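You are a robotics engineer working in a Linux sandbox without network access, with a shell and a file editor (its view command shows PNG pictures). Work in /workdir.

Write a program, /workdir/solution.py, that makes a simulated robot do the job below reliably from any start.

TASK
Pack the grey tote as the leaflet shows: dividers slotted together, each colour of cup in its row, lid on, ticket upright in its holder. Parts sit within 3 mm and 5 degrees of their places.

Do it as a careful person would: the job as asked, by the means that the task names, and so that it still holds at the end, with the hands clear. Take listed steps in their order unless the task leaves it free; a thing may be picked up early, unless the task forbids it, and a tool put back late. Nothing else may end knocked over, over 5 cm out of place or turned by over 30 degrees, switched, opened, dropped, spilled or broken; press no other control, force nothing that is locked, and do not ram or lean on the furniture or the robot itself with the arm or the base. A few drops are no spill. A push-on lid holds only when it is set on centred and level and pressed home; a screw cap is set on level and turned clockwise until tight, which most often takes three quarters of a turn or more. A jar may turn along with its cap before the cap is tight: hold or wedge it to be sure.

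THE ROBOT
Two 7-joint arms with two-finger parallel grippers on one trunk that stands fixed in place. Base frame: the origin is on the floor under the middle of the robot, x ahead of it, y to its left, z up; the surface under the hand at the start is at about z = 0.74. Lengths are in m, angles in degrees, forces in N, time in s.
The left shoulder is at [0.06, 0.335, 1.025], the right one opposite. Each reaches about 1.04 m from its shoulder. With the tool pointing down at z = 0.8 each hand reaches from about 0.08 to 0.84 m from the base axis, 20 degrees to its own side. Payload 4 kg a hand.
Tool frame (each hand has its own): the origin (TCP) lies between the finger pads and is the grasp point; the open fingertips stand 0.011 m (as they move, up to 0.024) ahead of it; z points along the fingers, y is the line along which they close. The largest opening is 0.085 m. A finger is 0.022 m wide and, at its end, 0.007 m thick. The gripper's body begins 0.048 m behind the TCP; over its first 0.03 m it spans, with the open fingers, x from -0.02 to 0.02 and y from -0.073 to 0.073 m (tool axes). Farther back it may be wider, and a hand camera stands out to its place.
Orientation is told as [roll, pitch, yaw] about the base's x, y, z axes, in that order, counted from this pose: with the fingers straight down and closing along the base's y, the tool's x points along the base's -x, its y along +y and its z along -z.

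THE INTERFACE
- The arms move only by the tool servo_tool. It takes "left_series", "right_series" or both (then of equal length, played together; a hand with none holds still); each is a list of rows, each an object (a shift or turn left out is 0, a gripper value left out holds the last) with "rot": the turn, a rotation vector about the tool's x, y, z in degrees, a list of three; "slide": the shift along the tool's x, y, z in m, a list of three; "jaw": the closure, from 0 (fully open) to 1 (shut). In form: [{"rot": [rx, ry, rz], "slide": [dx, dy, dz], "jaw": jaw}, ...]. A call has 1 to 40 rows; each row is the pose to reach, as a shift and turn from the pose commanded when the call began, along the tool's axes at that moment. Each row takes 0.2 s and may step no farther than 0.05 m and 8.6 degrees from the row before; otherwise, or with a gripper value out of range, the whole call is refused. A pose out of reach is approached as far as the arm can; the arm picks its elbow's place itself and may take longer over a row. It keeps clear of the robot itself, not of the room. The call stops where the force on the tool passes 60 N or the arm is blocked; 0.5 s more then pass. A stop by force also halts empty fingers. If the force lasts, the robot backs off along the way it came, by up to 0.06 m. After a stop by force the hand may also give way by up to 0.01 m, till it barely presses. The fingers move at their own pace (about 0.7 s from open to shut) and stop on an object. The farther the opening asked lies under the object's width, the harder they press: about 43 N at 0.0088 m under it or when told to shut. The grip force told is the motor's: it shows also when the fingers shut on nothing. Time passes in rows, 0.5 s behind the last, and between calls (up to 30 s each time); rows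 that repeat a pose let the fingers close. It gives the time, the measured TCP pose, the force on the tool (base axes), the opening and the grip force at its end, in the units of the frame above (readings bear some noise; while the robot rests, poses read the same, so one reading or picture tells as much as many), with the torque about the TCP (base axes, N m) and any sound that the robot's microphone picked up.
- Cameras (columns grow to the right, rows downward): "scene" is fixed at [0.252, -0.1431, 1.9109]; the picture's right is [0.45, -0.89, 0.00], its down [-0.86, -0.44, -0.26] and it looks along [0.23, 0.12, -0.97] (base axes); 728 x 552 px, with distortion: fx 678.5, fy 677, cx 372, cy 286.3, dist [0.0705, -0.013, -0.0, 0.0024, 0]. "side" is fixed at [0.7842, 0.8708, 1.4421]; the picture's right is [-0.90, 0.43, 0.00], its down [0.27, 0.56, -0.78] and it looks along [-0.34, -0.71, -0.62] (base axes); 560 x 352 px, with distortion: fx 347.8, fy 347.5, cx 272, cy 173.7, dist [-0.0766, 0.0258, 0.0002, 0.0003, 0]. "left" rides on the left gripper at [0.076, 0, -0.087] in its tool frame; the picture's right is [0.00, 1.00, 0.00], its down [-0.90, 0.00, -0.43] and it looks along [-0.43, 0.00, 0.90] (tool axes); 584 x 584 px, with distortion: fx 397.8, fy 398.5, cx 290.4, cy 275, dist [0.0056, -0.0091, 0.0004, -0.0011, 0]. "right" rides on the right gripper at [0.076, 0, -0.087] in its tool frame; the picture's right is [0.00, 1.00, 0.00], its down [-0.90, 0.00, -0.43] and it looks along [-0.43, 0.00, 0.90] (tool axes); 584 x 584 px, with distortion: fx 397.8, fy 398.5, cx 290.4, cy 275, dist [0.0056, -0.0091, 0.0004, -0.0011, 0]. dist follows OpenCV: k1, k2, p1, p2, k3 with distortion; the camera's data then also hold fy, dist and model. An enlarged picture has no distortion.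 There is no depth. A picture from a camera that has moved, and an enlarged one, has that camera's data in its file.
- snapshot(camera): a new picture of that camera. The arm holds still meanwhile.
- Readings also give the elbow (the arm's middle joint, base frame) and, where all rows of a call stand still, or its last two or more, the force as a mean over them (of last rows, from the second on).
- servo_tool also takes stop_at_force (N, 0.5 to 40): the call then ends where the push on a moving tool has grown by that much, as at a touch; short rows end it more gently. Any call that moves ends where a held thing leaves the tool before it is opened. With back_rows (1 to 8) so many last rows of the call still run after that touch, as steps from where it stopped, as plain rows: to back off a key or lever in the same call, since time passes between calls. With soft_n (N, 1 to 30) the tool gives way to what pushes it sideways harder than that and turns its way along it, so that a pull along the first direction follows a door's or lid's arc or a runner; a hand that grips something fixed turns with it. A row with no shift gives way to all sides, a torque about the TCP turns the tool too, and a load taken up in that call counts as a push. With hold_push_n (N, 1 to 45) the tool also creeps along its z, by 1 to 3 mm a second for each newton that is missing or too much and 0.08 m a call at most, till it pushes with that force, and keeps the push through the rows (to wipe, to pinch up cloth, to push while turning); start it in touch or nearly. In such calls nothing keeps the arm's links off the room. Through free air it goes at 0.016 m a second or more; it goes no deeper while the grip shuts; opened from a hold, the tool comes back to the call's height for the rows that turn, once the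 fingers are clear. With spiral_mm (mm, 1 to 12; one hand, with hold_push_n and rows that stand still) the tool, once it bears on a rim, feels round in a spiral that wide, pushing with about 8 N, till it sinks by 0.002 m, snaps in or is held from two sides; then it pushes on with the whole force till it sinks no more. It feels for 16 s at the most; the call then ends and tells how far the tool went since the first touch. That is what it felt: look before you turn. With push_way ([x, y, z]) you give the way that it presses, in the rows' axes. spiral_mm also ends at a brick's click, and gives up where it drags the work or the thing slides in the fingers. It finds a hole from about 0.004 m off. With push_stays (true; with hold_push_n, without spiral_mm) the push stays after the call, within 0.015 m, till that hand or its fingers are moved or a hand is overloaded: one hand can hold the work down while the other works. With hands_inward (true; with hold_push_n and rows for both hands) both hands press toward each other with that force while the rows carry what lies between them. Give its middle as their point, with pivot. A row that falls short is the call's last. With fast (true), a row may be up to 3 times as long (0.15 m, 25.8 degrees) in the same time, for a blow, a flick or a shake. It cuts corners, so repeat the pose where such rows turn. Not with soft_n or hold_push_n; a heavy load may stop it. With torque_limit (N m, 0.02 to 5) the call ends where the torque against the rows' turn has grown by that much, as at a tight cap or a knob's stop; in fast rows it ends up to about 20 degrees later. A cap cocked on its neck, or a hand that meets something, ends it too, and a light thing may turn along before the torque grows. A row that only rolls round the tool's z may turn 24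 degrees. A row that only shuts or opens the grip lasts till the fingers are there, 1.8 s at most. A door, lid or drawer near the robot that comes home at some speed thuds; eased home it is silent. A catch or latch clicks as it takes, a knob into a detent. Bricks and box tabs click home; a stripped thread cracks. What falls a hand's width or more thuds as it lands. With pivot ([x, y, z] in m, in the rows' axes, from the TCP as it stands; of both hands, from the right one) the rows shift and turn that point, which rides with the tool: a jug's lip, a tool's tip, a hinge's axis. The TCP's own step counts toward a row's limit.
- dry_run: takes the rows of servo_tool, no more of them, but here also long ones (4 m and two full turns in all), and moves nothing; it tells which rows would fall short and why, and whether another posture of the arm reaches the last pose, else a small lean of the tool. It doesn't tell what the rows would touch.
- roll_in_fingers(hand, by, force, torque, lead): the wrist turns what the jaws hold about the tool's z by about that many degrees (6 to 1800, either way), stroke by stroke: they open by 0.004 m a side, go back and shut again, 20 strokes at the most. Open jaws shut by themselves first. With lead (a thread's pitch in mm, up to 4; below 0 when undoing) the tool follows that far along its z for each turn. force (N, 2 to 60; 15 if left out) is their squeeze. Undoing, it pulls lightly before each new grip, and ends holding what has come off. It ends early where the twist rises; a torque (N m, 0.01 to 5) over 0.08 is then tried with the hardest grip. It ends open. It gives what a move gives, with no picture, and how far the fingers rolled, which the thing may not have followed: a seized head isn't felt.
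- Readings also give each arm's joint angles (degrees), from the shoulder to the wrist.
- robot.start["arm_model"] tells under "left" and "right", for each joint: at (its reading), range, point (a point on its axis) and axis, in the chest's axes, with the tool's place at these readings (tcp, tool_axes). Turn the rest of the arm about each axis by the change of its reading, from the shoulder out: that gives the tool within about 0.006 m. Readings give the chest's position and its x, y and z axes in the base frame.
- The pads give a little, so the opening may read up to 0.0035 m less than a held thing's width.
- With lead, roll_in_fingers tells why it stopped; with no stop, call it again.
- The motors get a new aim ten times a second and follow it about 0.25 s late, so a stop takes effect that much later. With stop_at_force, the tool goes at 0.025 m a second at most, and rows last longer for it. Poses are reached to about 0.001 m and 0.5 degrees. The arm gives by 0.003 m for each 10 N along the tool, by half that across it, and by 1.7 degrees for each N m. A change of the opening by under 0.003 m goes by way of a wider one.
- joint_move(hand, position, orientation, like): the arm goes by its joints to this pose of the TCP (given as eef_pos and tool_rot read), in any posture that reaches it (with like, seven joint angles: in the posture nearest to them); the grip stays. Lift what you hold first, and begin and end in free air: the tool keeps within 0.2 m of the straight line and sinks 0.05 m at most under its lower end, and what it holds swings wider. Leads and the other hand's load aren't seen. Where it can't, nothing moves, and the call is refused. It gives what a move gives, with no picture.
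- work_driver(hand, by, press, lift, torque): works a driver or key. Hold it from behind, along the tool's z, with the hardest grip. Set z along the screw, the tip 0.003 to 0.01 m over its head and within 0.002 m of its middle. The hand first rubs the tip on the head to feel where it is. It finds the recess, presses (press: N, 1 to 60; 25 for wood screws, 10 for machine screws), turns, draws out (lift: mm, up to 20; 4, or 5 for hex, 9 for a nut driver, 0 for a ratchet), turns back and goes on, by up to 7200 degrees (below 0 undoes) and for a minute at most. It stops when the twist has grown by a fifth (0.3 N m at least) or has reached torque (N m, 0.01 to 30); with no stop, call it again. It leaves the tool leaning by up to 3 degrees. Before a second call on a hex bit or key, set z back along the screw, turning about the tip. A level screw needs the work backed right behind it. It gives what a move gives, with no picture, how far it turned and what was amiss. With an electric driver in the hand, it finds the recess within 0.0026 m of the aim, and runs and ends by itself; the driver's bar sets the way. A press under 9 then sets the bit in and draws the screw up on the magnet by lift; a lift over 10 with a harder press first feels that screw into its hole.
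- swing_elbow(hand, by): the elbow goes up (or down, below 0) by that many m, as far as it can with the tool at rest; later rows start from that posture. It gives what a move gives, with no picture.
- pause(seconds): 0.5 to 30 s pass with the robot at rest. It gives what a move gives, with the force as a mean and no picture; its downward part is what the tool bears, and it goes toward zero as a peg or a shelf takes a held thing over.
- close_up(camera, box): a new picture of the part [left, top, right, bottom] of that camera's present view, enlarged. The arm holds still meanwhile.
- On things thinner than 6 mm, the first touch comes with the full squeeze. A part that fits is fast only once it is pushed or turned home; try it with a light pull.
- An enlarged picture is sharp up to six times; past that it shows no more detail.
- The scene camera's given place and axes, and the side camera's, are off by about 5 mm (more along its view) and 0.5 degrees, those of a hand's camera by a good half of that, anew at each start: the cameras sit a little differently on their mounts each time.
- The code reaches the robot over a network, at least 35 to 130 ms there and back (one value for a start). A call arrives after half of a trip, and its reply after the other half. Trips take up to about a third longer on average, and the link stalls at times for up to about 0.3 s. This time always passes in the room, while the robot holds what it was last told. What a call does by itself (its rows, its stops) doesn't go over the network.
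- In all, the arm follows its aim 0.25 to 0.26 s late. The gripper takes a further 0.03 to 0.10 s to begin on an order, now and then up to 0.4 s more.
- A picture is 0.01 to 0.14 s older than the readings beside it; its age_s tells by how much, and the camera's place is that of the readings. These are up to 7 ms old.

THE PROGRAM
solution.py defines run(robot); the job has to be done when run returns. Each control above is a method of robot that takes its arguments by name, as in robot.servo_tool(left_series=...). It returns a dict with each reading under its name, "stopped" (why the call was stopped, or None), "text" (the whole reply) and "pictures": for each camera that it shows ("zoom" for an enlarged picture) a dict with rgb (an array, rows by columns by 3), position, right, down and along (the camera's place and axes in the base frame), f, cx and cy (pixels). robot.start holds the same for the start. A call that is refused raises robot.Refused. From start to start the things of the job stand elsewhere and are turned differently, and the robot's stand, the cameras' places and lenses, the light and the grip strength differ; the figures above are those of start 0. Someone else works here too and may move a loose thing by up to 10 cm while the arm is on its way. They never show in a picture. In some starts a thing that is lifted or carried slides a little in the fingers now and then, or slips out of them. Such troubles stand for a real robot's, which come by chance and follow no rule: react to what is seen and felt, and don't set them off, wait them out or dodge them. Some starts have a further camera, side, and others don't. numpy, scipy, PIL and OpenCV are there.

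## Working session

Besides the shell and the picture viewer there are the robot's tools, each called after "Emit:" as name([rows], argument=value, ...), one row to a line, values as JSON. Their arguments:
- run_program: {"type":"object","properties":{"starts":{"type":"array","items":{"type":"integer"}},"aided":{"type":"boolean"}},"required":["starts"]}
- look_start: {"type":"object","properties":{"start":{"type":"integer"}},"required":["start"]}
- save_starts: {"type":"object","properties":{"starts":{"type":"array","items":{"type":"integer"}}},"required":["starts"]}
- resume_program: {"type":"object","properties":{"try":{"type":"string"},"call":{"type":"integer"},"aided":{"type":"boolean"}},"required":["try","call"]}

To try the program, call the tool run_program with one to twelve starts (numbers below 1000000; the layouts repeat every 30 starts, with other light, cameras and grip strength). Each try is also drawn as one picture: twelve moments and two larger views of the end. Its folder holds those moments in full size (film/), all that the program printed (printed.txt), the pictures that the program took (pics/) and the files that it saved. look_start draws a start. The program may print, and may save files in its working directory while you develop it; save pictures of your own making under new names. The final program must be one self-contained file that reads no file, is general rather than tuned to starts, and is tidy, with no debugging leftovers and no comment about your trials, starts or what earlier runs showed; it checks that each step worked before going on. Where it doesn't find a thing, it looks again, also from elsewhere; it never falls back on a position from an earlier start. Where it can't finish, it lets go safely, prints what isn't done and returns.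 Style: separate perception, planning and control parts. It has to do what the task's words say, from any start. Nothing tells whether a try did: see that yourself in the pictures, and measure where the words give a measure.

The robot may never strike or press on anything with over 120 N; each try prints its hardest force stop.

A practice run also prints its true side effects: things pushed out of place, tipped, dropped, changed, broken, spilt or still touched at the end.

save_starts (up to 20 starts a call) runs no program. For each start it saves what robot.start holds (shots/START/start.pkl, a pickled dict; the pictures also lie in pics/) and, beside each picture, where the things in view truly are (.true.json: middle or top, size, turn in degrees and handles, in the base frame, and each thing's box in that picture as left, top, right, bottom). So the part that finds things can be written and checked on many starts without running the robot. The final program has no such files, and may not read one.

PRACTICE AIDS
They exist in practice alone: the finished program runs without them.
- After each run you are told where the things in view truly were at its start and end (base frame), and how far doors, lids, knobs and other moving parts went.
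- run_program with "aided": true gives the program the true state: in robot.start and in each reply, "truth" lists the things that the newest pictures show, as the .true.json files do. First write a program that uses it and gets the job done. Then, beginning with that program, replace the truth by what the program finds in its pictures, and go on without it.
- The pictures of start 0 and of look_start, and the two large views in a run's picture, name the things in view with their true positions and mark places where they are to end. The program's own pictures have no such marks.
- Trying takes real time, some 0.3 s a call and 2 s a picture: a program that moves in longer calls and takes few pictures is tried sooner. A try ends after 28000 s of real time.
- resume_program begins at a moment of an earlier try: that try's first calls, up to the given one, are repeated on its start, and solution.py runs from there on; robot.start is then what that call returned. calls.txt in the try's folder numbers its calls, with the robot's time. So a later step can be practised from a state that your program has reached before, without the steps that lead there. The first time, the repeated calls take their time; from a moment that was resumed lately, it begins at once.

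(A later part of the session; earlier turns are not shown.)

```bash
cd /workdir && cat src/a_head.py src/g_control.py
```

```text
"""Packs the grey tote: dividers, cups by colour, lid and ticket.

After the shared geometry and the sizes of the parts, the file has four
parts: perception (pictures to poses), planning (reach, clearance, grips and
viewpoints), control (the arms) and the job itself. Lengths are in metres and
angles in radians unless a name says otherwise.
"""
import contextlib
import copy
import functools
import itertools
from dataclasses import dataclass, field, replace

import cv2
import numpy as np
from scipy import fft
from scipy.spatial import KDTree
from scipy.spatial.transform import Rotation

# ================================================================= geometry

X, Y, Z = np.eye(3)
MM = 0.001
DEG = np.pi / 180


def norm(v):
    return np.linalg.norm(v, axis=-1)


def unit(v):
    return v / np.maximum(norm(v), 1e-12)[..., None]


def turn(vector):
    """Rotation matrix of a rotation vector."""
    return cv2.Rodrigues(np.asarray(vector, float))[0]


def turn_vector(matrix):
    return Rotation.from_matrix(matrix).as_rotvec()


def angle_between(a, b):
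    return np.arctan2(norm(np.cross(a, b)), np.dot(a, b))


def swing(a, b):
    """Rotation vector of the shortest turn that takes direction a to b."""
    return unit(np.cross(a, b)) * angle_between(a, b)


def wrap(angle, period=2 * np.pi):
    return (angle + period / 2) % period - period / 2


def signed(*angles):
    return sorted({sign * angle * DEG for angle in angles for sign in (-1, 1)}, key=abs)


def heading(v):
    return np.arctan2(v[1], v[0])


def level(angle):
    """Level unit vector with this heading."""
    return np.array([np.cos(angle), np.sin(angle), 0.0])


def corners(low, high):
    return np.array(list(itertools.product(*zip(low, high))), float)


def circle(radius, height, count=32):
    angles = np.arange(count) * 2 * np.pi / count
    return np.stack([radius * np.cos(angles), radius * np.sin(angles), np.full(count, height)], 1)


class Pose:
    """A rigid transform: position p and rotation R."""

    def __init__(self, p=(0, 0, 0), R=None):
        self.p = np.array(p, float)
        self.R = np.eye(3) if R is None else np.array(R, float)

    @staticmethod
    def flat(x, y, z, yaw=0.0):
        return Pose((x, y, z), turn(Z * yaw))

    @staticmethod
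    def of(step):
        """The pose made of a shift (three values) and a rotation vector."""
        return Pose(step[:3], turn(step[3:]))

    def __matmul__(self, other):
        return Pose(self.p + self.R @ other.p, self.R @ other.R)

    def __call__(self, points):
        return np.asarray(points) @ self.R.T + self.p

    def local(self, points):
        return (np.asarray(points) - self.p) @ self.R

    def inverse(self):
        return Pose(-self.R.T @ self.p, self.R.T)

    def shifted(self, by):
        return Pose(self.p + by, self.R)

    def step_to(self, other):
        """Shift and rotation vector, in this pose's axes, that lead to the other."""
        return np.concatenate([self.local(other.p), turn_vector(self.R.T @ other.R)])

    @property
    def yaw(self):
        return heading(self.R[:, 0])

    @property
    def tilt(self):
        return angle_between(self.R[:, 2], Z)


HALF_TURN = Pose.flat(0, 0, 0, np.pi)

# ============================================================ the work's sizes
# Each part's frame has its origin under the middle of the part, z up and x
# along its length. The tote's ticket holder is on its -y wall.

TABLE = 0.74
BOARD = 8 * MM
TOTE = np.array([235, 177, 58]) * MM
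TOTE_WALL, TOTE_FLOOR, PITCH = 3 * MM, 4 * MM, 58 * MM
HOLDER_LOW, HOLDER_HIGH = np.array([-34, -95.5, 9]) * MM, np.array([34, -88.5, 35]) * MM
LONG, SHORT, TICKET = np.array([(228, 3, 36), (170, 3, 36), (60, 1.5, 72)]) * MM
CHAMFER, TAPER = 2.85 * MM, 11 * MM
DIVIDERS = {"long divider": LONG, "short divider": SHORT}
PLATES = {**DIVIDERS, "ticket": TICKET}
LID, LID_PLUG = np.array([235, 177, 9]) * MM, 6 * MM
HANDLE = np.array([80, 14, 18]) * MM
CUP_HEIGHT, CUP_RADIUS, CUP_BORE = 46 * MM, 23 * MM, 20.5 * MM
CUP_PROFILE = np.array([(0, 14.5), (2, 14.5), (8, 20), (22, 22.4), (35, 22.9), (46, 23)]) * MM
LEAFLET = np.array([155, 410, 260]) * MM

# Where the parts belong, in the tote's frame.
DIVIDER_PLACES = ([("long divider", Pose.flat(0, y * PITCH, TOTE_FLOOR)) for y in (0.5, -0.5)]
                  + [("short divider", Pose.flat(x * PITCH, 0, TOTE_FLOOR, np.pi / 2)) for x in (0, -1, 1)])
CUP_PLACES = [(colour, Pose.flat(x * PITCH, y * PITCH, TOTE_FLOOR))
              for colour, y in (("blue", 1), ("green", 0), ("white", -1))
              for x in (-1.5, -0.5, 0.5, 1.5)]
COUNTS = {"long divider": 2, "short divider": 3, "ticket": 1}
LID_PLACE = Pose.flat(0, 0, TOTE[2] - LID_PLUG)
TICKET_PLACE = Pose((0, -90.4 * MM, 10 * MM))


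def block(size, base=0.0):
    """Low and high corner of a box that stands centred at this height."""
    return size * (-0.5, -0.5, 0) + Z * base, size * (0.5, 0.5, 1) + Z * base


def tapered(size):
    """Corners of a divider, whose ends draw in towards its top and bottom."""
    low, high = block(size)
    return np.concatenate([corners(low + inset, high - inset) for inset in (X * CHAMFER, Z * TAPER)])


CUP_POINTS = np.concatenate([circle(radius, height) for height, radius in CUP_PROFILE])
SOLIDS = {"long divider": [tapered(LONG)], "short divider": [tapered(SHORT)],
          "lid": [corners(*block(LID)), corners(*block(HANDLE, LID[2]))],
          "ticket": [corners(*block(TICKET))], "cup": [CUP_POINTS]}
# The pegs between which the plates stand on their board.
PEGS = {kind: [corners((side * near, -8, 0), (side * far, 8, 16)) * MM for side in (-1, 1)]
        for kind, near, far in (("long divider", 57, 68), ("short divider", 42, 68), ("ticket", 12, 22))}


@dataclass(eq=False)
class Part:
    """A thing to be packed.

    place is where it belongs in the tote, once it has been put there; stray
    marks a divider or ticket that has come down somewhere out of its stand.
    """
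    kind: str
    pose: Pose
    colour: str = ""
    place: Pose = None
    stray: bool = False

    @property
    def name(self):
        return f"{self.colour} {self.kind}".strip()

    @property
    def solids(self):
        return [self.pose(points) for points in SOLIDS[self.kind]]

    @property
    def relief(self):
        """Solids for a height map; a stray plate is cut up so that its slope shows."""
        if not self.stray:
            return self.solids
        low, piece = block(PLATES[self.kind])[0], PLATES[self.kind] / (4, 1, 6)
        return [self.pose(corners(low, low + piece) + piece * cell) for cell in np.ndindex(4, 1, 6)]

    @property
    def middle(self):
        return self.pose(Z * SOLIDS[self.kind][0][:, 2].max() / 2)

    @property
    def upright(self):
        return self.pose.tilt < 40 * DEG


# ============================================================ the hand's sizes

DOWN = np.diag([-1.0, 1.0, -1.0])
CAMERA = Pose((0.076, 0, -0.087), np.array([[0, 1, 0], [-0.9028, 0, -0.43], [-0.43, 0, 0.9028]]).T)


def fingertip(opening):
    """How far the fingertips stand ahead of the TCP at this opening."""
    return np.sqrt(0.0571 ** 2 - (opening / 2 - 0.0049) ** 2) - 0.0325


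def hand_parts(opening):
    """The hand as convex pieces, each given by its corners in the tool frame."""
    face, tip = opening / 2 / MM, fingertip(opening) / MM
    shut = 1 - opening / 0.085
    knee = (62 - 7 * shut ** 2, -87 + 23 * shut)
    outlines = [
        (11, [(face, tip), (face + 7, tip), (face + 7, tip - 37.5), (face, tip - 37.5)]),
        (7, [(face + 7, tip - 6), (face + 13.5, tip - 8), (face + 13.5, tip - 40), (face + 7, tip - 40)]),
        (14, [(face + 1, tip - 39), (face + 14, tip - 39), (face + 31, tip - 46), (face + 32, tip - 55),
              (face + 1, tip - 52)]),
        (19.5, [(face + 1, tip - 43), (face + 14, tip - 43), (22, -78), (6, -78)]),
        (14, [(face + 19, tip - 53), (face + 32, tip - 49), (knee[0] + 9, knee[1]), (knee[0], knee[1] - 8),
              (30, -85), (22, -72)])]
    parts = [np.array([(x, side * y, z) for x in (-half, half) for y, z in outline])
             for half, outline in outlines for side in (-1, 1)]
    parts += [corners((-30, -38, -100), (30, 38, -64)), corners((-45, -45, -135), (45, 45, -100)),
              corners((58, -20, -120), (101, 20, -81)), corners((-56, -25, -126), (-28, 25, -82)),
              corners((-47, -47, -200), (83, 47, -135))]
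    return [part * MM for part in parts]


# ================================================================== control


class Setback(Exception):
    """A step went wrong; the scene has to be looked at again before going on."""


class Lost(Setback):
    """What the hand held has left it."""


def jaw_for(opening):
    """The closure that gives this opening."""
    return float(np.interp(opening / MM, (0, 13, 16.7, 25.5, 34.4, 55.5, 59.5, 85), (1, 0.845, 0.8, 0.7, 0.6, 0.35, 0.3, 0)))


class Arm:
    """One arm: its readings, its moves and its camera.

    Rows count from the commanded pose, which is not told; aim estimates it. Each
    move ends with an error of its own, so aim takes over only a share of that.
    """

    def __init__(self, robot, side):
        self.robot, self.side, self.mount = robot, side, Mount()
        self.load, self.grip = None, None
        self.read(robot.start)
        self.aim = self.tool

    def read(self, reply):
        def value(name):
            return reply[f"{self.side}_{name}"]

        axes = Rotation.from_euler("xyz", value("tool_rot"), degrees=True).as_matrix()
        self.tool = Pose(value("eef_pos"), axes @ DOWN)
        self.opening, self.force = value("width"), np.array(value("wrist_force"))
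        self.elbow, self.joints = np.array(value("elbow")), np.array(value("joint angles")) * DEG
        roll = self.joints[6]
        self.twist = bearing(self.side, self.tool) + np.pi + (-roll if self.side == "left" else roll)

    @property
    def sag(self):
        """How far the elbow has swung away from straight up, about the line from shoulder to wrist."""
        way = unit(wrist(self.tool) - SHOULDERS[self.side])
        return angle_between(np.cross(way, self.elbow - SHOULDERS[self.side]), np.cross(way, Z))

    @property
    def wound(self):
        """Whether the arm is twisted in itself, which brings its joints to their stops early."""
        return np.abs(self.joints[[0, 2, 4]]).max() > 95 * DEG

    @property
    def bulk(self):
        return bulk(self.opening, self.load)

    def order(self, control, **arguments):
        try:
            reply = control(**arguments)
        except self.robot.Refused as refusal:
            raise Setback(f"the {self.side} arm refused: {refusal}") from None
        self.read(reply)
        return reply

    def send(self, rows, **options):
        """Plays rows; tells why they were stopped, if they were."""
        reply = self.order(self.robot.servo_tool, **{f"{self.side}_series": rows}, **options)
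        if reply["stopped"] or "hold_push_n" in options:
            self.aim = self.tool
        if self.load and "left the tool" in (reply["stopped"] or ""):
            raise (Setback if self.holds() else Lost)(f"the {self.load.name} slipped in the fingers")
        return reply["stopped"]

    def follow(self, goals, stride, swivel, opening=None, **options):
        poses = list(path(self.side, self.aim, self.twist, goals, stride, swivel))
        for first in range(0, len(poses), 16):
            if len(poses) > 9 and not options and self.sag > 20 * DEG:
                self.raise_elbow()
            steps = [self.aim.step_to(pose) for pose in poses[first:first + 16]]
            rows = [{"slide": step[:3].tolist(), "rot": (step[3:] / DEG).tolist()} for step in steps]
            if opening is not None:
                rows[0]["jaw"] = jaw_for(opening)
            stopped = self.send(rows, **options)
            if stopped:
                return stopped
            self.aim = self.aim @ Pose.of(steps[-1])
        error = self.aim.step_to(self.tool)
        self.aim = self.aim @ Pose.of(error * (1 if norm(error[:3]) > 0.012 else 0.4 if len(poses) == 1 else 0.15))
        return None

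    def move(self, *goals, stride=0.035, opening=None, within=0.02):
        """Moves through free air by way of these poses."""
        stopped = self.follow(goals, stride, 7 * DEG, opening)
        if not stopped and norm(self.tool.p - goals[-1].p) > 0.012:
            self.raise_elbow()
            stopped = self.follow(goals[-1:], 0.01, 3 * DEG)
        if stopped or norm(self.tool.p - goals[-1].p) > within:
            raise Setback(f"the {self.side} arm did not get there: {stopped or 'it fell short'}")

    def feel(self, goal, force, stride=0.005):
        """Moves slowly to the goal; tells whether it met this force on the way."""
        return bool(self.follow([goal], stride, 3 * DEG, stop_at_force=force))

    def settle(self, goal, within=0.6 * MM):
        """Corrects what is left of the last move's error."""
        for _ in range(6):
            error = self.tool.step_to(goal)
            if norm(error[:3] @ self.tool.R[:2].T) < within and norm(error[:3]) < 2 * within \
                    and norm(error[3:]) < 0.3 * DEG:
                break
            self.move(goal, stride=0.005)

    def lower(self, goal, clearance, force, up=Z):
        """Comes straight down on the goal, slowly over the last stretch; gives the height that is left."""
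        above = goal.shifted(up * clearance)
        self.move(above, stride=0.012)
        self.settle(above, MM)
        self.feel(goal, force, 0.02)
        return (self.tool.p - goal.p) @ up

    def thread(self, goal, way, span, within):
        """Feels for a narrow opening just under the load, up to span mm either way; tells whether it sank in."""
        height = self.tool.p[2] + 2 * MM
        for offset in [0] + sorted(range(-span, span + 1), key=abs):
            aim = goal.shifted(way * offset * MM)
            self.settle(Pose((*aim.p[:2], height), aim.R), 0.5 * MM)
            if not self.feel(aim.shifted(Z * (height - aim.p[2] - 8 * MM)), 3.5, 2 * MM):
                self.feel(aim, 5, 3 * MM)
            if self.tool.p[2] - goal.p[2] < within:
                return True
            height = self.tool.p[2] + 3 * MM
        return False

    def press(self, force, rows=6):
        """Presses straight down, then eases off."""
        down = -Z @ self.tool.R
        self.send([{"slide": [0, 0, 0]}] * rows, hold_push_n=force, push_way=down.tolist())
        self.send([{"slide": (-down * force * 0.5 * MM).tolist()}])

    def rub(self, shifts, force):
        """Moves by way of these level shifts while it presses down."""
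        rows = [{"slide": (shift @ self.aim.R).tolist()} for shift in shifts]
        self.send(rows, hold_push_n=force, push_way=(-Z @ self.aim.R).tolist())

    def set_fingers(self, opening):
        self.send([{"jaw": jaw_for(opening)}])

    def holds(self):
        return self.grip is not None and self.grip.reads[0] < self.opening < self.grip.reads[1]

    def may_hold(self):
        """Fingers that are spread within a cup can give way, so their opening does not prove that it is gone."""
        return self.load is not None and (self.holds() or self.grip.sunk > 0)

    def check_hold(self):
        if not self.may_hold():
            raise Lost(f"the {self.load.name} is not in the fingers")

    def raise_elbow(self):
        self.order(self.robot.swing_elbow, hand=self.side, by=0.15)

    def unwind(self):
        angles = Rotation.from_matrix(self.tool.R @ DOWN).as_euler("xyz", degrees=True)
        self.order(self.robot.joint_move, hand=self.side, position=self.tool.p.tolist(), orientation=angles.tolist(),
                   like=[0, 5, 0, 110, 0, 65, 0])
        self.aim = self.tool

    def look(self):
        picture = self.robot.snapshot(camera=self.side)["pictures"][self.side]
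        return View(picture, self.mount, self.opening, self.grip.sunk if self.load else 0.0)


class Mover:
    """Takes the arms about the scene, clear of what stands in it."""

    def __init__(self, robot, scene):
        self.scene = scene
        self.arms = {side: Arm(robot, side) for side in SHOULDERS}

    def arm(self, side):
        """The arm of this side, ready to work and with the other one out of its way."""
        if self.arms[side].wound and not self.arms[side].load:
            self.park(self.arms[side])
        self.park(self.arms[opposite(side)])
        return self.arms[side]

    def arm_at(self, spot):
        """The arm whose hand is nearest to this spot, with the other one out of its way."""
        return self.arm(min(self.arms, key=lambda side: norm((self.arms[side].tool.p - spot)[:2])))

    def park(self, arm):
        if norm(arm.tool.p - PARKS[arm.side].p) > 0.03:
            self.travel(arm, [PARKS[arm.side]])
            if arm.wound and not arm.load:
                arm.unwind()

    def lift(self, arm, spare=0.0):
        """Raises the hand until it and its load are clear of all things, with this height to spare."""
        clear = self.scene.terrain().hover(arm.tool, arm.bulk).shifted(Z * spare)
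        if clear.p[2] > arm.tool.p[2] + 8 * MM:
            arm.move(clear, stride=0.012)

    def travel(self, arm, goals, opening=None, within=0.02):
        """Goes to the first of the goals to which there is a clear way."""
        terrain = self.scene.terrain()
        points = arm.bulk if opening is None else np.concatenate([arm.bulk, bulk(opening)])
        if not terrain.room(arm.tool(points)):
            arm.move(terrain.hover(arm.tool, points), stride=0.012)
        for goal in itertools.islice(goals, 4):
            way = route(arm.side, arm.tool, arm.twist, goal, terrain, points)
            if way:
                return arm.move(*way, opening=opening, within=within)
        raise Setback(f"the {arm.side} arm has no clear way")

    def hover(self, arm, tool, opening=None, peek=0.0):
        """Goes over the pose; if it can, by peek along the tool's x from there."""
        terrain, points = self.scene.terrain(), arm.bulk if opening is None else bulk(opening)
        self.travel(arm, (terrain.hover(tool @ Pose(X * shift), points) for shift in (peek, 0)), opening)

    def look_at(self, arm, target, distance, slant=(0, 0, 0), twists=None, opening=None):
        points = arm.bulk if opening is None else bulk(opening)
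        self.travel(arm, viewpoints(arm.side, arm.tool, np.array(target), distance, self.scene.terrain(),
                                    points, slant, twists), opening, 0.08)
        return arm.look()
```

```bash
cd /workdir && cat dev/sum.sh dev/ev.sh dev/L.sh dev/ctx.sh dev/x_debug.py; dev/ctx.sh 027 197 "does not go in" 22 6; echo ------; dev/ctx.sh 027 207 "does not go in" 22 6
```

```text
#!/bin/bash
# usage: dev/sum.sh run   -> short digest of each try
for d in /workdir/runs/$1_start*; do f=$d/log.txt
echo "== $(basename $d) $(tail -1 $f | cut -c1-60) takes $(grep -c TAKE $f) sweeps $(( $(grep -c 'look.*sweep' $f) / 8 )) | $(tail -1 $d/printed.txt | cut -c1-70)"
grep "REGROUP\|SOUND\|THREAD\|Traceback\|Error" $f | sed 's/\].*SOUND/] SOUND/' | cut -c1-110 | head -${N:-8}
done
#!/bin/bash
# usage: dev/ev.sh run start [fromcall] -> events
grep -E "STEP|INJECT|SEEK|RAKE|HANDOVER|REGROUP|TAKE|SOUND|END|LOWER left ([4-9]|[1-9][0-9])|GRIP|MEASURE|HELDPLATE${X}" /workdir/runs/$1_start$2/log.txt | awk -v f=${3:-0} '{n=substr($1,2)+0; if(n>=f) print}' | sed 's/\].*SOUND/] SOUND/; s/ divider//g; s/ t=[0-9]* cpu.*//; s/ free / f/; s/ pitch / p/; s/ on their way.*//' | cut -c1-105 | head -${N:-50}
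L () 
{ 
    awk -v a=$3 -v b=$4 '{n=substr($1,2)+0; if(n>=a && n<=b) print}' runs/$1_start$2/log.txt | sed "s/{'stop_at_force': /{/; s/servo //; s/  */ /g; s/stopped in row//" | cut -c1-${W:-135}
}
#!/bin/bash
# usage: dev/ctx.sh run start pattern before after [nth]
f=/workdir/runs/$1_start$2/log.txt; n=$(grep -n -- "$3" $f | sed -n "${6:-1}p" | cut -d: -f1)
sed -n "$((n-$4)),$((n+$5))p" $f | sed 's/stopped in row/row/; s/ (left hand)//; s/ (right hand)//; s/the force on the tool changed.*asked/force/; s/; the commanded pose.*\( SOUND\)/\1/; s/; the commanded.*//; s/stop_at_force/saf/; s/ J \[[^]]*\] L[0-9]*//; s/    servo/ s/' | cut -c1-${W:-130}


# ---- development only
import pickle, time, traceback
_log = open('log.txt', 'w'); _data = []; _n = [0]; _t0 = time.time(); _job = [None]
np.set_printoptions(precision=1, suppress=True, linewidth=200)
def log(*a): print(f'[{_n[0]}]', *a, file=_log, flush=True)
def _fmt(p): return f'{p.p*1000} yaw {p.yaw/DEG:.1f} tilt {p.tilt/DEG:.1f}'
_K = np.array([1e3, 1e3, 1e3, 57.3, 57.3, 57.3])
_fp = find_packed
def find_packed(part, views, place):
    r = _fp(part, views, place); log('PACKED', part.name, r and place.step_to(r) * _K); return r
_hc = held_cup
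def held_cup(view, expected):
    r = _hc(view, expected); log('HELD', None if r is expected else expected.step_to(r) * _K); return r
class _Robot:
    def __init__(s, r): s.r = r; s.start = r.start; s.Refused = r.Refused
    def __getattr__(s, name):
        f = getattr(s.r, name)
        def call(**k):
            d = f(**k); _n[0] += 1
            if name != 'snapshot':
                side = k.get('hand') or ('left' if 'left_series' in k else 'right'); rows = k.get(side + '_series', [])
                w = np.array(d[side + '_eef_pos']) - WRIST * (Rotation.from_euler('xyz', d[side + '_tool_rot'], degrees=True).as_matrix() @ DOWN)[:, 2] - SHOULDERS[side]
                e = np.array(d[side + '_elbow']) - SHOULDERS[side]; u = unit(w); dev = angle_between(e - u * (e @ u), Z - u * u[2]) / DEG
                log('  ', name[:5], side[0], len(rows), {a: b for a, b in k.items() if a in ('stop_at_force', 'hold_push_n')} or '', np.array(d[side + '_eef_pos']) * 1000, f"w{d[side+'_width']*1000:.1f} el{dev:.0f} F", np.array(d[side + '_wrist_force']), 'J', [round(j) for j in d[side + '_joint angles']], f'L{norm(w)*1000:.0f}', 'STOP ' + d['stopped'][:75] if d['stopped'] else '', ' '.join('SOUND ' + l[:90] for l in d['text'].split('\n') if any(w in l.lower() for w in ('sound', 'click', 'thud', 'heard'))))
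            return d
        return call
_look = Arm.look
def _look2(s):
    v = _look(s); stack = [f.name for f in traceback.extract_stack()[:-1] if f.name not in ('run', '_run', '<module>', 'wrapped', '_run_code', '_run_module_as_main', 'run_path', '_run_module_code', 'look_at', 'attempt', 'main', 'serve') and 'solution' in f.filename][-4:]
    _data.append(dict(call=_n[0], side=s.side, p=s.tool.p, R=s.tool.R, opening=s.opening, mount=(s.mount.error.p, s.mount.error.R), known=s.mount.known, tag='/'.join(stack), sunk=s.grip.sunk if s.load else 0.0,
                      scene=_dump(_job[0].scene), load=s.load and (s.load.kind, s.load.pose.p, s.load.pose.R)))
    pickle.dump(_data, open('data.pkl', 'wb')); log('   look', len(_data) - 1, s.side[0], _data[-1]['tag']); return v
Arm.look = _look2
def _dump(sc):
    P = lambda p: p and (p.p, p.R)
    return dict(tote=P(sc.tote), leaflet=P(sc.leaflet), border=sc.border, loose=[(q.kind, P(q.pose), q.colour) for q in sc.loose], packed=[(q.kind, P(q.pose), q.colour, P(q.place)) for q in sc.packed])
def _wrap(cls, name, before=None, after=None):
    f = getattr(cls, name)
    def wrapped(*a, **k):
        if before: before(*a, **k)
        try: r = f(*a, **k)
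        except Setback as e:
            if not hasattr(e, 'seen'): e.seen = 1; log('SETBACK', name, e)
            raise
        if after: after(r, *a, **k)
        return r
    setattr(cls, name, wrapped)
_wrap(Packer, '__init__', after=lambda r, s, robot: _job.__setitem__(0, s))
_wrap(Packer, 'take', lambda s, t, *a: log('TAKE', t.part.name, _fmt(t.part.pose), t.side, f'c{t.cost:.1f} x{t.grip.tool.p[0]*1000:.0f}{"S" if t.grip.scoops else "" if t.put else "R"} free {t.grip.free*1000:.0f} pitch {np.arctan2(-t.grip.tool.R[0,2],-t.grip.tool.R[2,2])/DEG:.0f}'))
_wrap(Scout, 'take_stock', after=lambda r, s, v: [log('STOCK', p.name, _fmt(p.pose)) for p in s.scene.loose] + [log('STOCK flats', len(s.scene.flats), 'cloth', len(s.scene.cloth), 'tote', _fmt(s.scene.tote))])
_wrap(Scout, 'measure', after=lambda r, s, p, v: log('MEASURE', p.name, _fmt(p.pose), 'shift', (p.pose.p - r.inverse()(p.pose.p)) * 1000))
_wrap(Scout, 'seek_plate', after=lambda r, s, k: log('SEEK', k, r and _fmt(s.scene.loose[-1].pose)))
_wrap(Packer, 'rake', lambda s, t: log('RAKE', t.side, _fmt(t.taken), (t.put.p - t.taken.p) * 1000))
_wrap(Packer, 'hand_over', lambda *a: log('HANDOVER'))
_hp = held_plate
def held_plate(view, kind, expected):
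    r = _hp(view, kind, expected); log('HELDPLATE', None if r is expected else expected.step_to(r) * _K); return r
_wrap(Scene, 'move_tote', lambda s, p: log('TOTE', _fmt(p)))
_wrap(Arm, 'lower', after=lambda r, *a: log(f'LOWER left {r*1000:.1f}'))
_wrap(Arm, 'thread', after=lambda r, s, g, *a: log(f'THREAD {r} left {(s.tool.p[2]-g.p[2])*1000:.1f}'))
_wrap(Arm, 'set_fingers', after=lambda r, s, o, **k: s.grip and o == s.grip.hold and log(f'GRIP {s.opening*1000:.1f}'))
_wrap(Packer, 'attempt', lambda s, name, step: log('STEP', name, f't={time.time()-_t0:.0f} cpu={time.process_time():.0f}'))
_wrap(Packer, 'regroup', lambda s, t: log('REGROUP', t))
_wrap(Packer, 'tamp', after=lambda r, s, d: log('TAMP', _fmt(d.pose)))
_run = run
def run(robot):
    try: _run(_Robot(robot))
    except Exception: traceback.print_exc(file=_log); _log.flush(); raise
    log('END', f't={time.time()-_t0:.0f} cpu={time.process_time():.0f}')
[162] s l 14  [466.2 404.3 852.8] w12.1 el15 F [ 0.3 -0.1 -0.2]  
[163]    look 37 l pack/fill/take
[163] MEASURE short divider [465.5 404.3 747.7] yaw -89.3 tilt 0.0 shift [ 0.2 -0.3 -0. ]
[164] s l 4  [464.8 404.6 813.9] w12.1 el14 F [-0.5 -0.1  0.1]  
[165] s l 2 {'saf': 6} [464.8 405.1 782.8] w12.1 el14 F [-0.1  0.4  1.2]  
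[165] LOWER left -1.4
[166] s l 1  [464.8 405.1 783.2] w12.1 el15 F [0.  0.3 0.1]  
[167] s l 1  [465.2 403.9 783.3] w12.1 el15 F [0.1 0.9 0.6]  
[168] s l 1  [465.4 404.1 784.4] w2.9 el15 F [-0.2 -0.3  0.1]  
[168] GRIP 2.9
[169] s l 7  [465.3 403.9 867.5] w2.9 el14 F [-0.8  0.6  0.2]  
[170] s l 16  [591.2 112.1 868.2] w2.9 el2 F [-0.1  0.   0.1]  
[171] s l 1  [599.5  94.3 867.1] w2.9 el3 F [-0.3 -0.9 -0.7]  
[172]    look 38 l pack/fill/slot_divider/bring
[172] TOTE [572.4  44.1 740. ] yaw 62.4 tilt 0.0
[173] s l 2  [599.5  96.5 845. ] w2.9 el2 F [ 0.1  0.2 -0.2]  
[174] s l 1  [599.4  96.3 845.5] w2.9 el2 F [ 0.6  0.1 -0.1]  
[175] s l 1  [599.9  95.3 845.5] w2.9 el2 F [ 0.2 -0.2 -0.4]  
[176] s l 1  [599.   95.3 843.6] w2.9 el2 F [-0.5 -0.3  0. ]  
[177] s l 4 {'saf': 15} [599.9  95.2 816.1] w2.9 el3 F [-1.8  0.6  1.3] STOP row 3: the force on the tool changed by as much as w 
[177] LOWER left 37.6
[178] s l 31 {'hold_push_n': 10} [601.2  94.7 815.7] w2.9 el3 F [-1.5  0.  10. ]  
[178] REGROUP the short divider does not go in
[179] s l 8  [599.5  95.1 898.1] w2.9 el4 F [ 0.2  0.6 -0.5]  
[180] s l 16  [472.2 387.9 863.1] w2.9 el13 F [ 0.  -0.2 -0.8]  
[181] s l 1  [463.  406.8 861. ] w2.9 el14 F [ 0.   0.4 -0.4]  
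[182] s l 5  [463.3 405.  805.2] w2.9 el14 F [-0.5 -0.4  0. ]  
[183] s l 1  [464.3 405.3 805.5] w2.9 el13 F [ 0.1  0.2 -0.3]  
[184] s l 1  [465.9 404.8 808.1] w2.9 el13 F [0.2 0.1 0.5]  
------
[94] s l 1  [508.  351.3 814.8] w11.9 el14 F [ 0.6  0.4 -0.4]  
[95] s l 2 {'saf': 6} [508.6 351.8 786.2] w11.9 el13 F [ 0.8  0.1 -0.5]  
[95] LOWER left 1.5
[96] s l 1  [508.8 351.9 785.6] w11.9 el14 F [ 0.7 -0.3  0.1]  
[97] s l 1  [507.3 351.8 785. ] w11.9 el13 F [-1.3  0.3  0.1]  
[98] s l 1  [509.  351.7 785.1] w11.9 el13 F [-0.5  0.3  0.7]  
[99] s l 1  [509.1 350.8 785.3] w11.9 el14 F [-0.8  0.4 -0.5]  
[100] s l 1  [509.1 350.7 785.4] w11.9 el14 F [-0.3 -0.3 -0.2]  
[101] s l 1  [508.3 351.2 784.3] w11.9 el13 F [-0.1  0.2  0.5]  
[102] s l 1  [508.  350.8 784.6] w2.6 el14 F [0.1 0.2 0.2]  
[102] GRIP 2.6
[103] s l 7  [508.2 350.1 866.4] w2.6 el14 F [-0.6  0.3  0.3]  
[104] s l 16  [512.5 137.9 866.8] w2.6 el3 F [ 0.5  0.3 -1.1]  
[105] s l 10  [514.3   6.7 866.8] w2.6 el17 F [ 0.5 -0.1 -0.9]  
[106]    look 26 l pack/fill/slot_divider/bring
[106] TOTE [544.4  35.8 740. ] yaw -91.4 tilt 0.0
[107] s l 4  [514.5  36.8 844. ] w2.6 el16 F [0.4 0.  0. ]  
[108] s l 1  [515.1  35.6 843.5] w2.6 el17 F [0.5 0.4 0. ]  
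[109] s l 1  [516.   35.9 844.6] w2.6 el17 F [-1.2  0.3  0.3]  
[110] s l 4 {'saf': 15} [515.9  34.6 806.4] w2.6 el16 F [-0.6  0.3  1.6] STOP row 4: the force on the tool changed by as much as w
[110] LOWER left 27.9
[111] s l 31 {'hold_push_n': 10} [516.6  35.2 806.4] w2.6 el17 F [-0.3 -1.  10.4]  
[111] REGROUP the long divider does not go in
[112] s l 9  [517.   37.7 901.9] w2.6 el17 F [-0.4  0.1 -0.1]  
[113] s l 16  [510.9 231.9 874.8] w2.6 el2 F [0.8 0.  0. ]  
[114] s l 10  [506.8 351.7 860. ] w2.6 el13 F [-0.2  0.3  0.6]  
[115] s l 5  [508.4 351.9 807.4] w2.6 el12 F [-0.2  1.1  3.4]  
[116] s l 1  [507.8 351.4 808.3] w2.6 el13 F [-1.   0.3  2.3]  
[117] s l 1  [507.8 351.3 808.6] w2.6 el13 F [ 0.2 -0.7  0.2]  
```

```bash
cd /workdir && for f in runs/0{16,18,19,2}*_start*/log.txt; do grep -B1 -A1 -E "servo [lr] 31 \{'hold_push_n'" $f | sed "s|^|$(basename $(dirname $f)) |" | sed 's/ J \[[^]]*\] L[0-9]*//; s/    servo/ s/' | cut -c1-120; done; cat src/e_plan.py | head -330
```

```text
026_start126 [88] LOWER left 39.0
026_start126 [89] s l 31 {'hold_push_n': 10} [663.6 -15.4 817.2] w2.8 el7 F [-0.8  1.4 10.4]  
026_start126 [89] REGROUP the long divider does not go in
027_start197 [177] LOWER left 37.6
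027_start197 [178] s l 31 {'hold_push_n': 10} [601.2  94.7 815.7] w2.9 el3 F [-1.5  0.  10. ]  
027_start197 [178] REGROUP the short divider does not go in
027_start203 [221] LOWER left 27.4
027_start203 [222] s l 31 {'hold_push_n': 10} [601.7 167.7 803.1] w2.5 el9 F [-1.3  1.4 10.7]  
027_start203 [222] REGROUP the long divider does not go in
027_start207 [110] LOWER left 27.9
027_start207 [111] s l 31 {'hold_push_n': 10} [516.6  35.2 806.4] w2.6 el17 F [-0.3 -1.  10.4]  
027_start207 [111] REGROUP the long divider does not go in


# ================================================================= planning
# -------------------------------------------------------------------- reach

SHOULDERS = {"left": np.array([0.06, 0.335, 1.025]), "right": np.array([0.06, -0.335, 1.025])}
UPPER_ARM, FOREARM, WRIST = 0.421, 0.3143, 0.3095
CRUISE = TABLE + 0.09


def opposite(side):
    return "right" if side == "left" else "left"


def wrist(tool):
    return tool.p - WRIST * tool.R[:, 2]


def strain(side, tool, give=0.0):
    """How awkward a tool pose is for an arm with its elbow up: 0 is easy, inf is out of reach."""
    arm = wrist(tool) - SHOULDERS[side]
    length = norm(arm)
    if not 0.258 - 0.01 * give < length < 0.732 + 0.002 * give:
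        return np.inf
    way = arm / length
    along = (UPPER_ARM ** 2 - FOREARM ** 2 + length ** 2) / (2 * length)
    forearm = unit(arm - way * along - unit(Z - way[2] * way) * np.sqrt(UPPER_ARM ** 2 - along ** 2))
    x, y, z = forearm @ tool.R
    bend, roll = np.arccos(np.clip(z, -1, 1)) / DEG, abs(np.arctan2(y, x)) / DEG
    square = unit(tool.R @ (y, -x, 0)) @ unit(np.array([-way[1], way[0], 0]))
    if not 18 - 10 * give < bend < 110 + 5 * give or roll > 145 + 25 * give or square < 0.35 - 0.3 * give:
        return np.inf
    return (max(0, length - 0.70) * 30 + max(0, 0.30 - length) * 15 + max(0, roll - 90) / 70
            + max(0, bend - 100) / 20 + max(0, 35 - bend) / 30 + max(0, 0.8 - square))


def bearing(side, tool):
    """Heading from the shoulder to the wrist."""
    return heading(wrist(tool) - SHOULDERS[side])


def pointing(twist, lean=(0, 0, 0)):
    """Tool axes: pointing down, twisted about the vertical, then leant."""
    return turn(lean) @ turn(Z * twist) @ DOWN


def lean_and_twist(side, tool):
    """Inverse of pointing; the twist is unwrapped to the range that the wrist can roll through."""
    lean = swing(Z, -tool.R[:, 2])
    twist, ahead = heading((turn(-lean) @ tool.R @ DOWN)[:, 0]), bearing(side, tool)
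    return lean, ahead + (twist - ahead) % (2 * np.pi)


def path(side, start, twist, goals, stride, swivel):
    """Tool poses, no farther apart than stride and swivel, from a start with about this twist by way of the goals."""
    lean, start_twist = lean_and_twist(side, start)
    here = np.array([*start.p, *lean, twist + wrap(start_twist - twist)])
    for goal in goals:
        lean, twist = lean_and_twist(side, goal)
        leg = np.array([*goal.p, *lean, twist]) - here
        count = max(1, int(np.ceil(max(norm(leg[:3]) / stride, (norm(leg[3:6]) + abs(leg[6])) / swivel))))
        for _ in range(count):
            here = here + leg / count
            yield Pose(here[:3], pointing(here[6], here[3:6]))


PARKS = {"left": Pose((0.28, 0.58, 1.0), pointing(225 * DEG)), "right": Pose((0.36, -0.38, 0.98), pointing(170 * DEG))}

# ---------------------------------------------------------------- clearance


def cloud(points, spacing):
    """Points along all lines between the corners of a convex thing."""
    lines = [np.linspace(a, b, int(norm(b - a) / spacing) + 2) for a, b in itertools.combinations(points, 2)]
    lines = np.concatenate(lines)
    return lines[np.unique(np.round(lines / spacing), axis=0, return_index=True)[1]]


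@functools.lru_cache(maxsize=None)
def hand_clouds(opening):
    """Points of the fingers and of the rest of the hand."""
    parts = hand_parts(opening)
    return [np.concatenate([np.concatenate([part, cloud(part, spacing)]) for part in group])
            for group, spacing in ((parts[:4], 4 * MM), (parts[4:], 10 * MM))]


def bulk(opening, load=None):
    """Points of the hand and of the part that it holds, whose pose is in the tool frame."""
    held = [] if load is None else [points if load.kind == "cup" else cloud(points, 0.015) for points in load.solids]
    return np.concatenate(hand_clouds(round(opening, 2)) + held)


class Terrain:
    """The height of what stands on the table, with margins of several widths.

    Room to the right of the last cup is not counted on, so the wrist stays left of border.
    """

    CELL, LOW, SHAPE = 2 * MM, np.array([0.1, -0.9]), (560, 900)
    MARGINS = (1, 2, 4, 8, 14)

    def __init__(self, solids, leaflet, cloth, border):
        height = np.zeros(self.SHAPE, np.float32)
        for points in sorted(solids, key=lambda points: points[:, 2].max()):
            outline = cv2.convexHull(self.cells(points)[:, ::-1].astype(np.int32))
            cv2.fillConvexPoly(height, outline, float(points[:, 2].max()))
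        if len(cloth):
            cells = tuple(self.cells(cloth).T)
            height[cells] = np.maximum(height[cells], TABLE + 0.045)
        if leaflet is not None:
            places = self.LOW + np.moveaxis(np.indices(self.SHAPE), 0, -1) * self.CELL
            local = (places - leaflet.p[:2]) @ leaflet.R[:2, :2]
            under = (local[..., 0] > -0.005) & (local[..., 0] < 0.2) & (np.abs(local[..., 1]) < LEAFLET[1] / 2 + 0.01)
            slope = TABLE + np.minimum((local[..., 0] + 0.012) / LEAFLET[0], 1.05) * LEAFLET[2]
            height = np.maximum(height, (slope * under).astype(np.float32))
        self.widened = [cv2.dilate(height, disc(margin, 1)) for margin in self.MARGINS]
        self.border = border

    def cells(self, points):
        return np.clip(np.round((points[:, :2] - self.LOW) / self.CELL).astype(int), 0, np.array(self.SHAPE) - 1)

    def room(self, points, floor=CRUISE - 0.01):
        """The widest margin that these points keep from all things; 0 if they touch one or the floor."""
        if points[:, 2].min() < floor:
            return 0.0
        cells, room = tuple(self.cells(points).T), 0.0
        for margin, height in zip(self.MARGINS, self.widened):
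            if (points[:, 2] - height[cells]).min() < margin * self.CELL * 0.6:
                break
            room = margin * self.CELL
        return room

    def overlap(self, points):
        """How deep these points lie within things, as a mean."""
        return np.maximum(self.widened[0][tuple(self.cells(points).T)] - points[:, 2], 0).mean()

    def strain(self, side, tool, give=0.0):
        """An arm's strain, raised where its hand comes near the parked one."""
        apart = min(norm((point - PARKS[opposite(side)].p)[:2]) for point in (tool.p, wrist(tool)))
        if wrist(tool)[1] < self.border - 0.02 * give or apart < 0.28 - 0.03 * give:
            return np.inf
        return strain(side, tool, give) + 3 * max(0, 0.45 - apart)

    def crowding(self, tool, opening):
        """A cost for a hand that has little room down among the things; inf for none."""
        fingers, body = hand_clouds(opening)
        rooms = self.room(tool(fingers), TABLE + 4 * MM), self.room(tool(body), TABLE + BOARD + 0.01)
        return 2 * MM / rooms[0] + 4 * MM / rooms[1] if min(rooms) else np.inf

    def hover(self, tool, points):
        """The lowest pose straight over this one that is clear of all things."""
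        tool = tool.shifted(Z * max(0, CRUISE - tool(points)[:, 2].min()))
        raised = (tool.shifted(Z * height) for height in np.arange(0, 0.08, 0.005))
        return next((pose for pose in raised if self.room(pose(points)) > 0.02), tool)


def route(side, start, twist, goal, terrain, points):
    """Waypoints that take the hand, given as points, to the goal in the clear; None if there are none.

    An arm that begins in a pose which would not be planned gets a short stretch to come out of it.
    """
    least = max(2 * MM, min(16 * MM, terrain.room(start(points)), terrain.room(goal(points))))
    stretch = 0.15 if terrain.strain(side, start, 0.5) == np.inf else 0.0

    def passable(way):
        return all((norm(step.p - start.p) < stretch or terrain.strain(side, step, 1) < np.inf)
                   and terrain.room(step(points)) >= least for step in path(side, start, twist, way, 0.02, 8 * DEG))

    def raised(pose, height, back=0.0):
        return pose.shifted(Z * max(0, height - pose.p[2]) - level(bearing(side, pose)) * back)

    ways = [[goal]]
    for back in (0, 0.04, 0.12):
        ways += [[raised(start, height, back), raised(goal, height, back), goal] for height in (0.89, 0.94, 1.0)]
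    midway = pointing((twist + lean_and_twist(side, goal)[1]) / 2)
    for ahead in ((bearing(side, start) + bearing(side, goal)) / 2, 0):
        middle = SHOULDERS[side] + level(ahead) * 0.48
        ways += [[raised(start, 0.9, back), Pose((*middle[:2], height), midway), raised(goal, 0.9, back), goal]
                 for back in (0, 0.03) for height in (0.93, 1.05)]
    return next(filter(passable, ways), None)


# --------------------------------------------------------------- viewpoints

SIGHT = CAMERA.R @ unit(np.array([0, -0.22, 1]))


def viewpoints(side, now, target, distance, terrain, points, slant=(0, 0, 0), twists=None):
    """Tool poses, the best first, from which the camera has the target in the free part of its picture.

    slant is the wished level offset of the camera per unit of height over the
    target; twists are the wished twists (the present one if left out).
    """
    wished, back = unit(Z + slant), unit((SHOULDERS[side] - target) * (1, 1, 0))
    present = lean_and_twist(side, now)[1]
    across = np.cross(Z, back)
    ways = [unit(wished + back * b + across * a) for b in (0, 0.2, 0.45, 0.8, 1.3, -0.25) for a in (0, -0.3, 0.3, 0.7)]
    options = []
    for way, roll in itertools.product(ways, np.arange(45, 316, 22.5) * DEG):
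        angle = heading(-back) + roll
        axes = pointing(angle, swing(pointing(angle) @ SIGHT, -way))
        tool = Pose(target + way * distance - axes @ CAMERA.p, axes)
        turning = 0.2 * abs(angle - present) if twists is None else min(abs(wrap(angle - np.array(twists))))
        options.append((4 * angle_between(way, wished) + turning + terrain.strain(side, tool), tool))
    options.sort(key=lambda option: option[0])
    return (tool for cost, tool in options if cost < np.inf and terrain.room(tool(points)) >= 16 * MM)


# ---------------------------------------------------------------- the scene

TOTE_WALLS = [corners(np.where(out > 0, TOTE / 2 - TOTE_WALL, -TOTE / 2) * (1, 1, 0),
                      np.where(out < 0, TOTE_WALL - TOTE / 2, TOTE * (0.5, 0.5, 1))) for out in (X, -X, Y, -Y)]
LEAFLET_WEDGE = np.array([(x, y, z) for x, z in ((0, 0), (1, 1), (1.2, 0)) for y in (-0.5, 0.5)]) * LEAFLET


@dataclass
class Scene:
    """What is known of the table."""
    tote: Pose = None
    leaflet: Pose = None
    loose: list = field(default_factory=list)
    packed: list = field(default_factory=list)
    pegs: list = field(default_factory=list)
    cloth: np.ndarray = ()
    flats: list = ()
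    border: float = -0.4

    @property
    def covered(self):
        return any(part.kind == "lid" for part in self.packed)

    def parts(self, name):
        return [part for part in self.loose if name in (part.name, part.kind)]

    def occupant(self, place):
        return next((part for part in self.packed if part.place is place), None)

    def within_tote(self, part):
        return (np.abs(self.tote.local(part.middle)[:2]) < TOTE[:2] / 2 + 0.01).all()

    def add(self, part):
        (self.packed if part.place else self.loose).append(part)

    def remove(self, part):
        (self.packed if part.place else self.loose).remove(part)

    def seated(self, part, within):
        """Whether a packed part's middle lies within this distance of its place, and it stands straight."""
        meant = replace(part, pose=self.tote @ part.place)
        return norm(part.middle - meant.middle) < within and norm(meant.pose.step_to(part.pose)[3:]) < 3.5 * DEG

    def move_tote(self, pose):
        for part in self.packed:
            part.pose = pose @ self.tote.inverse() @ part.pose
        self.tote = pose

    def terrain(self, without=None):
        solids = self.pegs + [points for part in self.loose + self.packed if part is not without for points in part.relief]
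        if self.tote is not None:
            solids += [self.tote(points) for points in TOTE_WALLS + [corners(HOLDER_LOW, HOLDER_HIGH)]]
        if self.leaflet is None:
            solids.append(corners((0.7, -0.5, TABLE), (1.2, 0.5, TABLE + LEAFLET[2])))
        return Terrain(solids, self.leaflet, self.cloth, self.border)

    def inland(self, point):
        """How far a point lies within the span of the things that stand, and so from the table's edge."""
        things = self.pegs + [self.tote(corners(*block(TOTE))), self.leaflet(LEAFLET_WEDGE)]
        things = np.concatenate(things + [np.reshape(self.flats, (-1, 3))])
        return cv2.pointPolygonTest(cv2.convexHull(things[:, :2].astype(np.float32)), tuple(point[:2]), True)

    def screens(self):
        """The upper halves of the dividers in their stands, which may hide a fallen one."""
        return [part.pose(np.maximum(SOLIDS[part.kind][0], (-1, -1, LONG[2] / 2)))
                for part in self.loose if part.kind in DIVIDERS and not part.stray]

    def large_things(self):
        """Solids whose images are not to be searched for cups."""
        things = [part.solids[0] for part in self.parts("lid")]
        things += [] if self.tote is None else [self.tote(corners(*block(TOTE)))]
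        return things + ([] if self.leaflet is None else [self.leaflet(LEAFLET_WEDGE)])


# -------------------------------------------------------------------- grips


@dataclass(eq=False)
class Grip:
    """A way to hold a part: the tool's pose in the part's frame and the fingers' openings.

    slant is the turn by which the part comes into line with the fingers as it is lifted.
    """
    tool: Pose
    free: float
    hold: float
    reads: tuple
    cost: float
    sunk: float = 0.0
    scoops: bool = False
    slant: Pose = Pose()


def tool_at(spot, behind, pitch, opening):
    """The tool pose, pitched about the closing line, that has the spot so far behind its fingertips."""
    axes = turn(Y * pitch) @ DOWN
    return Pose(spot - axes[:, 2] * (fingertip(opening) - behind), axes)


def edge_grips(top, width, depth, offsets, free, reads, cost=0.0):
    """Grips from above on something upright, whose fingertips reach depth under its top."""
    return [Grip(tool_at(np.array([offset, 0, top - depth + 0.011 * abs(np.sin(pitch))]), 0, pitch, width),
                 free, max(0, width - 0.009), reads, cost + 1.5 * abs(pitch) + 25 * abs(offset + 0.008 * np.sin(pitch)))
            for pitch in signed(0, 10, 20, 30, 38) for offset in np.array(offsets) * MM - 0.008 * np.sin(pitch)]


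# The cells leave no room for fingers beside a cup, so it goes in on fingers spread within it.
INNER_GRIPS = [Grip(tool_at(Z * 0.033, 0.0205 - 0.011 * abs(pitch), pitch, 0), 0.0, 0.0167, (0.003, 0.016),
                    3 * abs(pitch), 0.033) for pitch in signed(0, 8, 16)]
OUTER_GRIPS = [Grip(tool_at(Z * 0.03, 0.007, pitch, 0.044), 0.06, 0.038, (0.04, 0.048), 0.5)
               for pitch in signed(0, 20, 33, 45, 57, 70, 87, 110, 135, 155)]
GRIPS = {
    "long divider": edge_grips(LONG[2], LONG[1], 0.024, (0, -25, 25), 0.012, (0.0015, 0.0045)),
    "short divider": edge_grips(SHORT[2], SHORT[1], 0.024, (0,), 0.012, (0.0015, 0.0045)),
    "cup": INNER_GRIPS,
    "lid": edge_grips(LID[2] + HANDLE[2], HANDLE[1], 0.0145, (0, -15, 15), 0.034, (0.011, 0.018)),
    "ticket": edge_grips(TICKET[2], TICKET[1], 0.016, (0,), 0.014, (0.0005, 0.003))}
# A lid that lies far off is reached by a hand that leans sideways.
GRIPS["lid"] += [replace(grip, slant=Pose(Z * 0.02, turn(X * roll)) @ Pose(-Z * 0.02), cost=grip.cost + 25 * abs(roll))
                 for grip in GRIPS["lid"][:9:3] for roll in signed(4, 8)]
WALL_GRIPS = [replace(grip, tool=Pose.flat(*(out * (TOTE - TOTE_WALL) / 2), heading(out) + way) @ grip.tool)
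              for grip in edge_grips(TOTE[2], TOTE_WALL, 0.013, (0,), 0.014, (0.0015, 0.0045))[:3]
```

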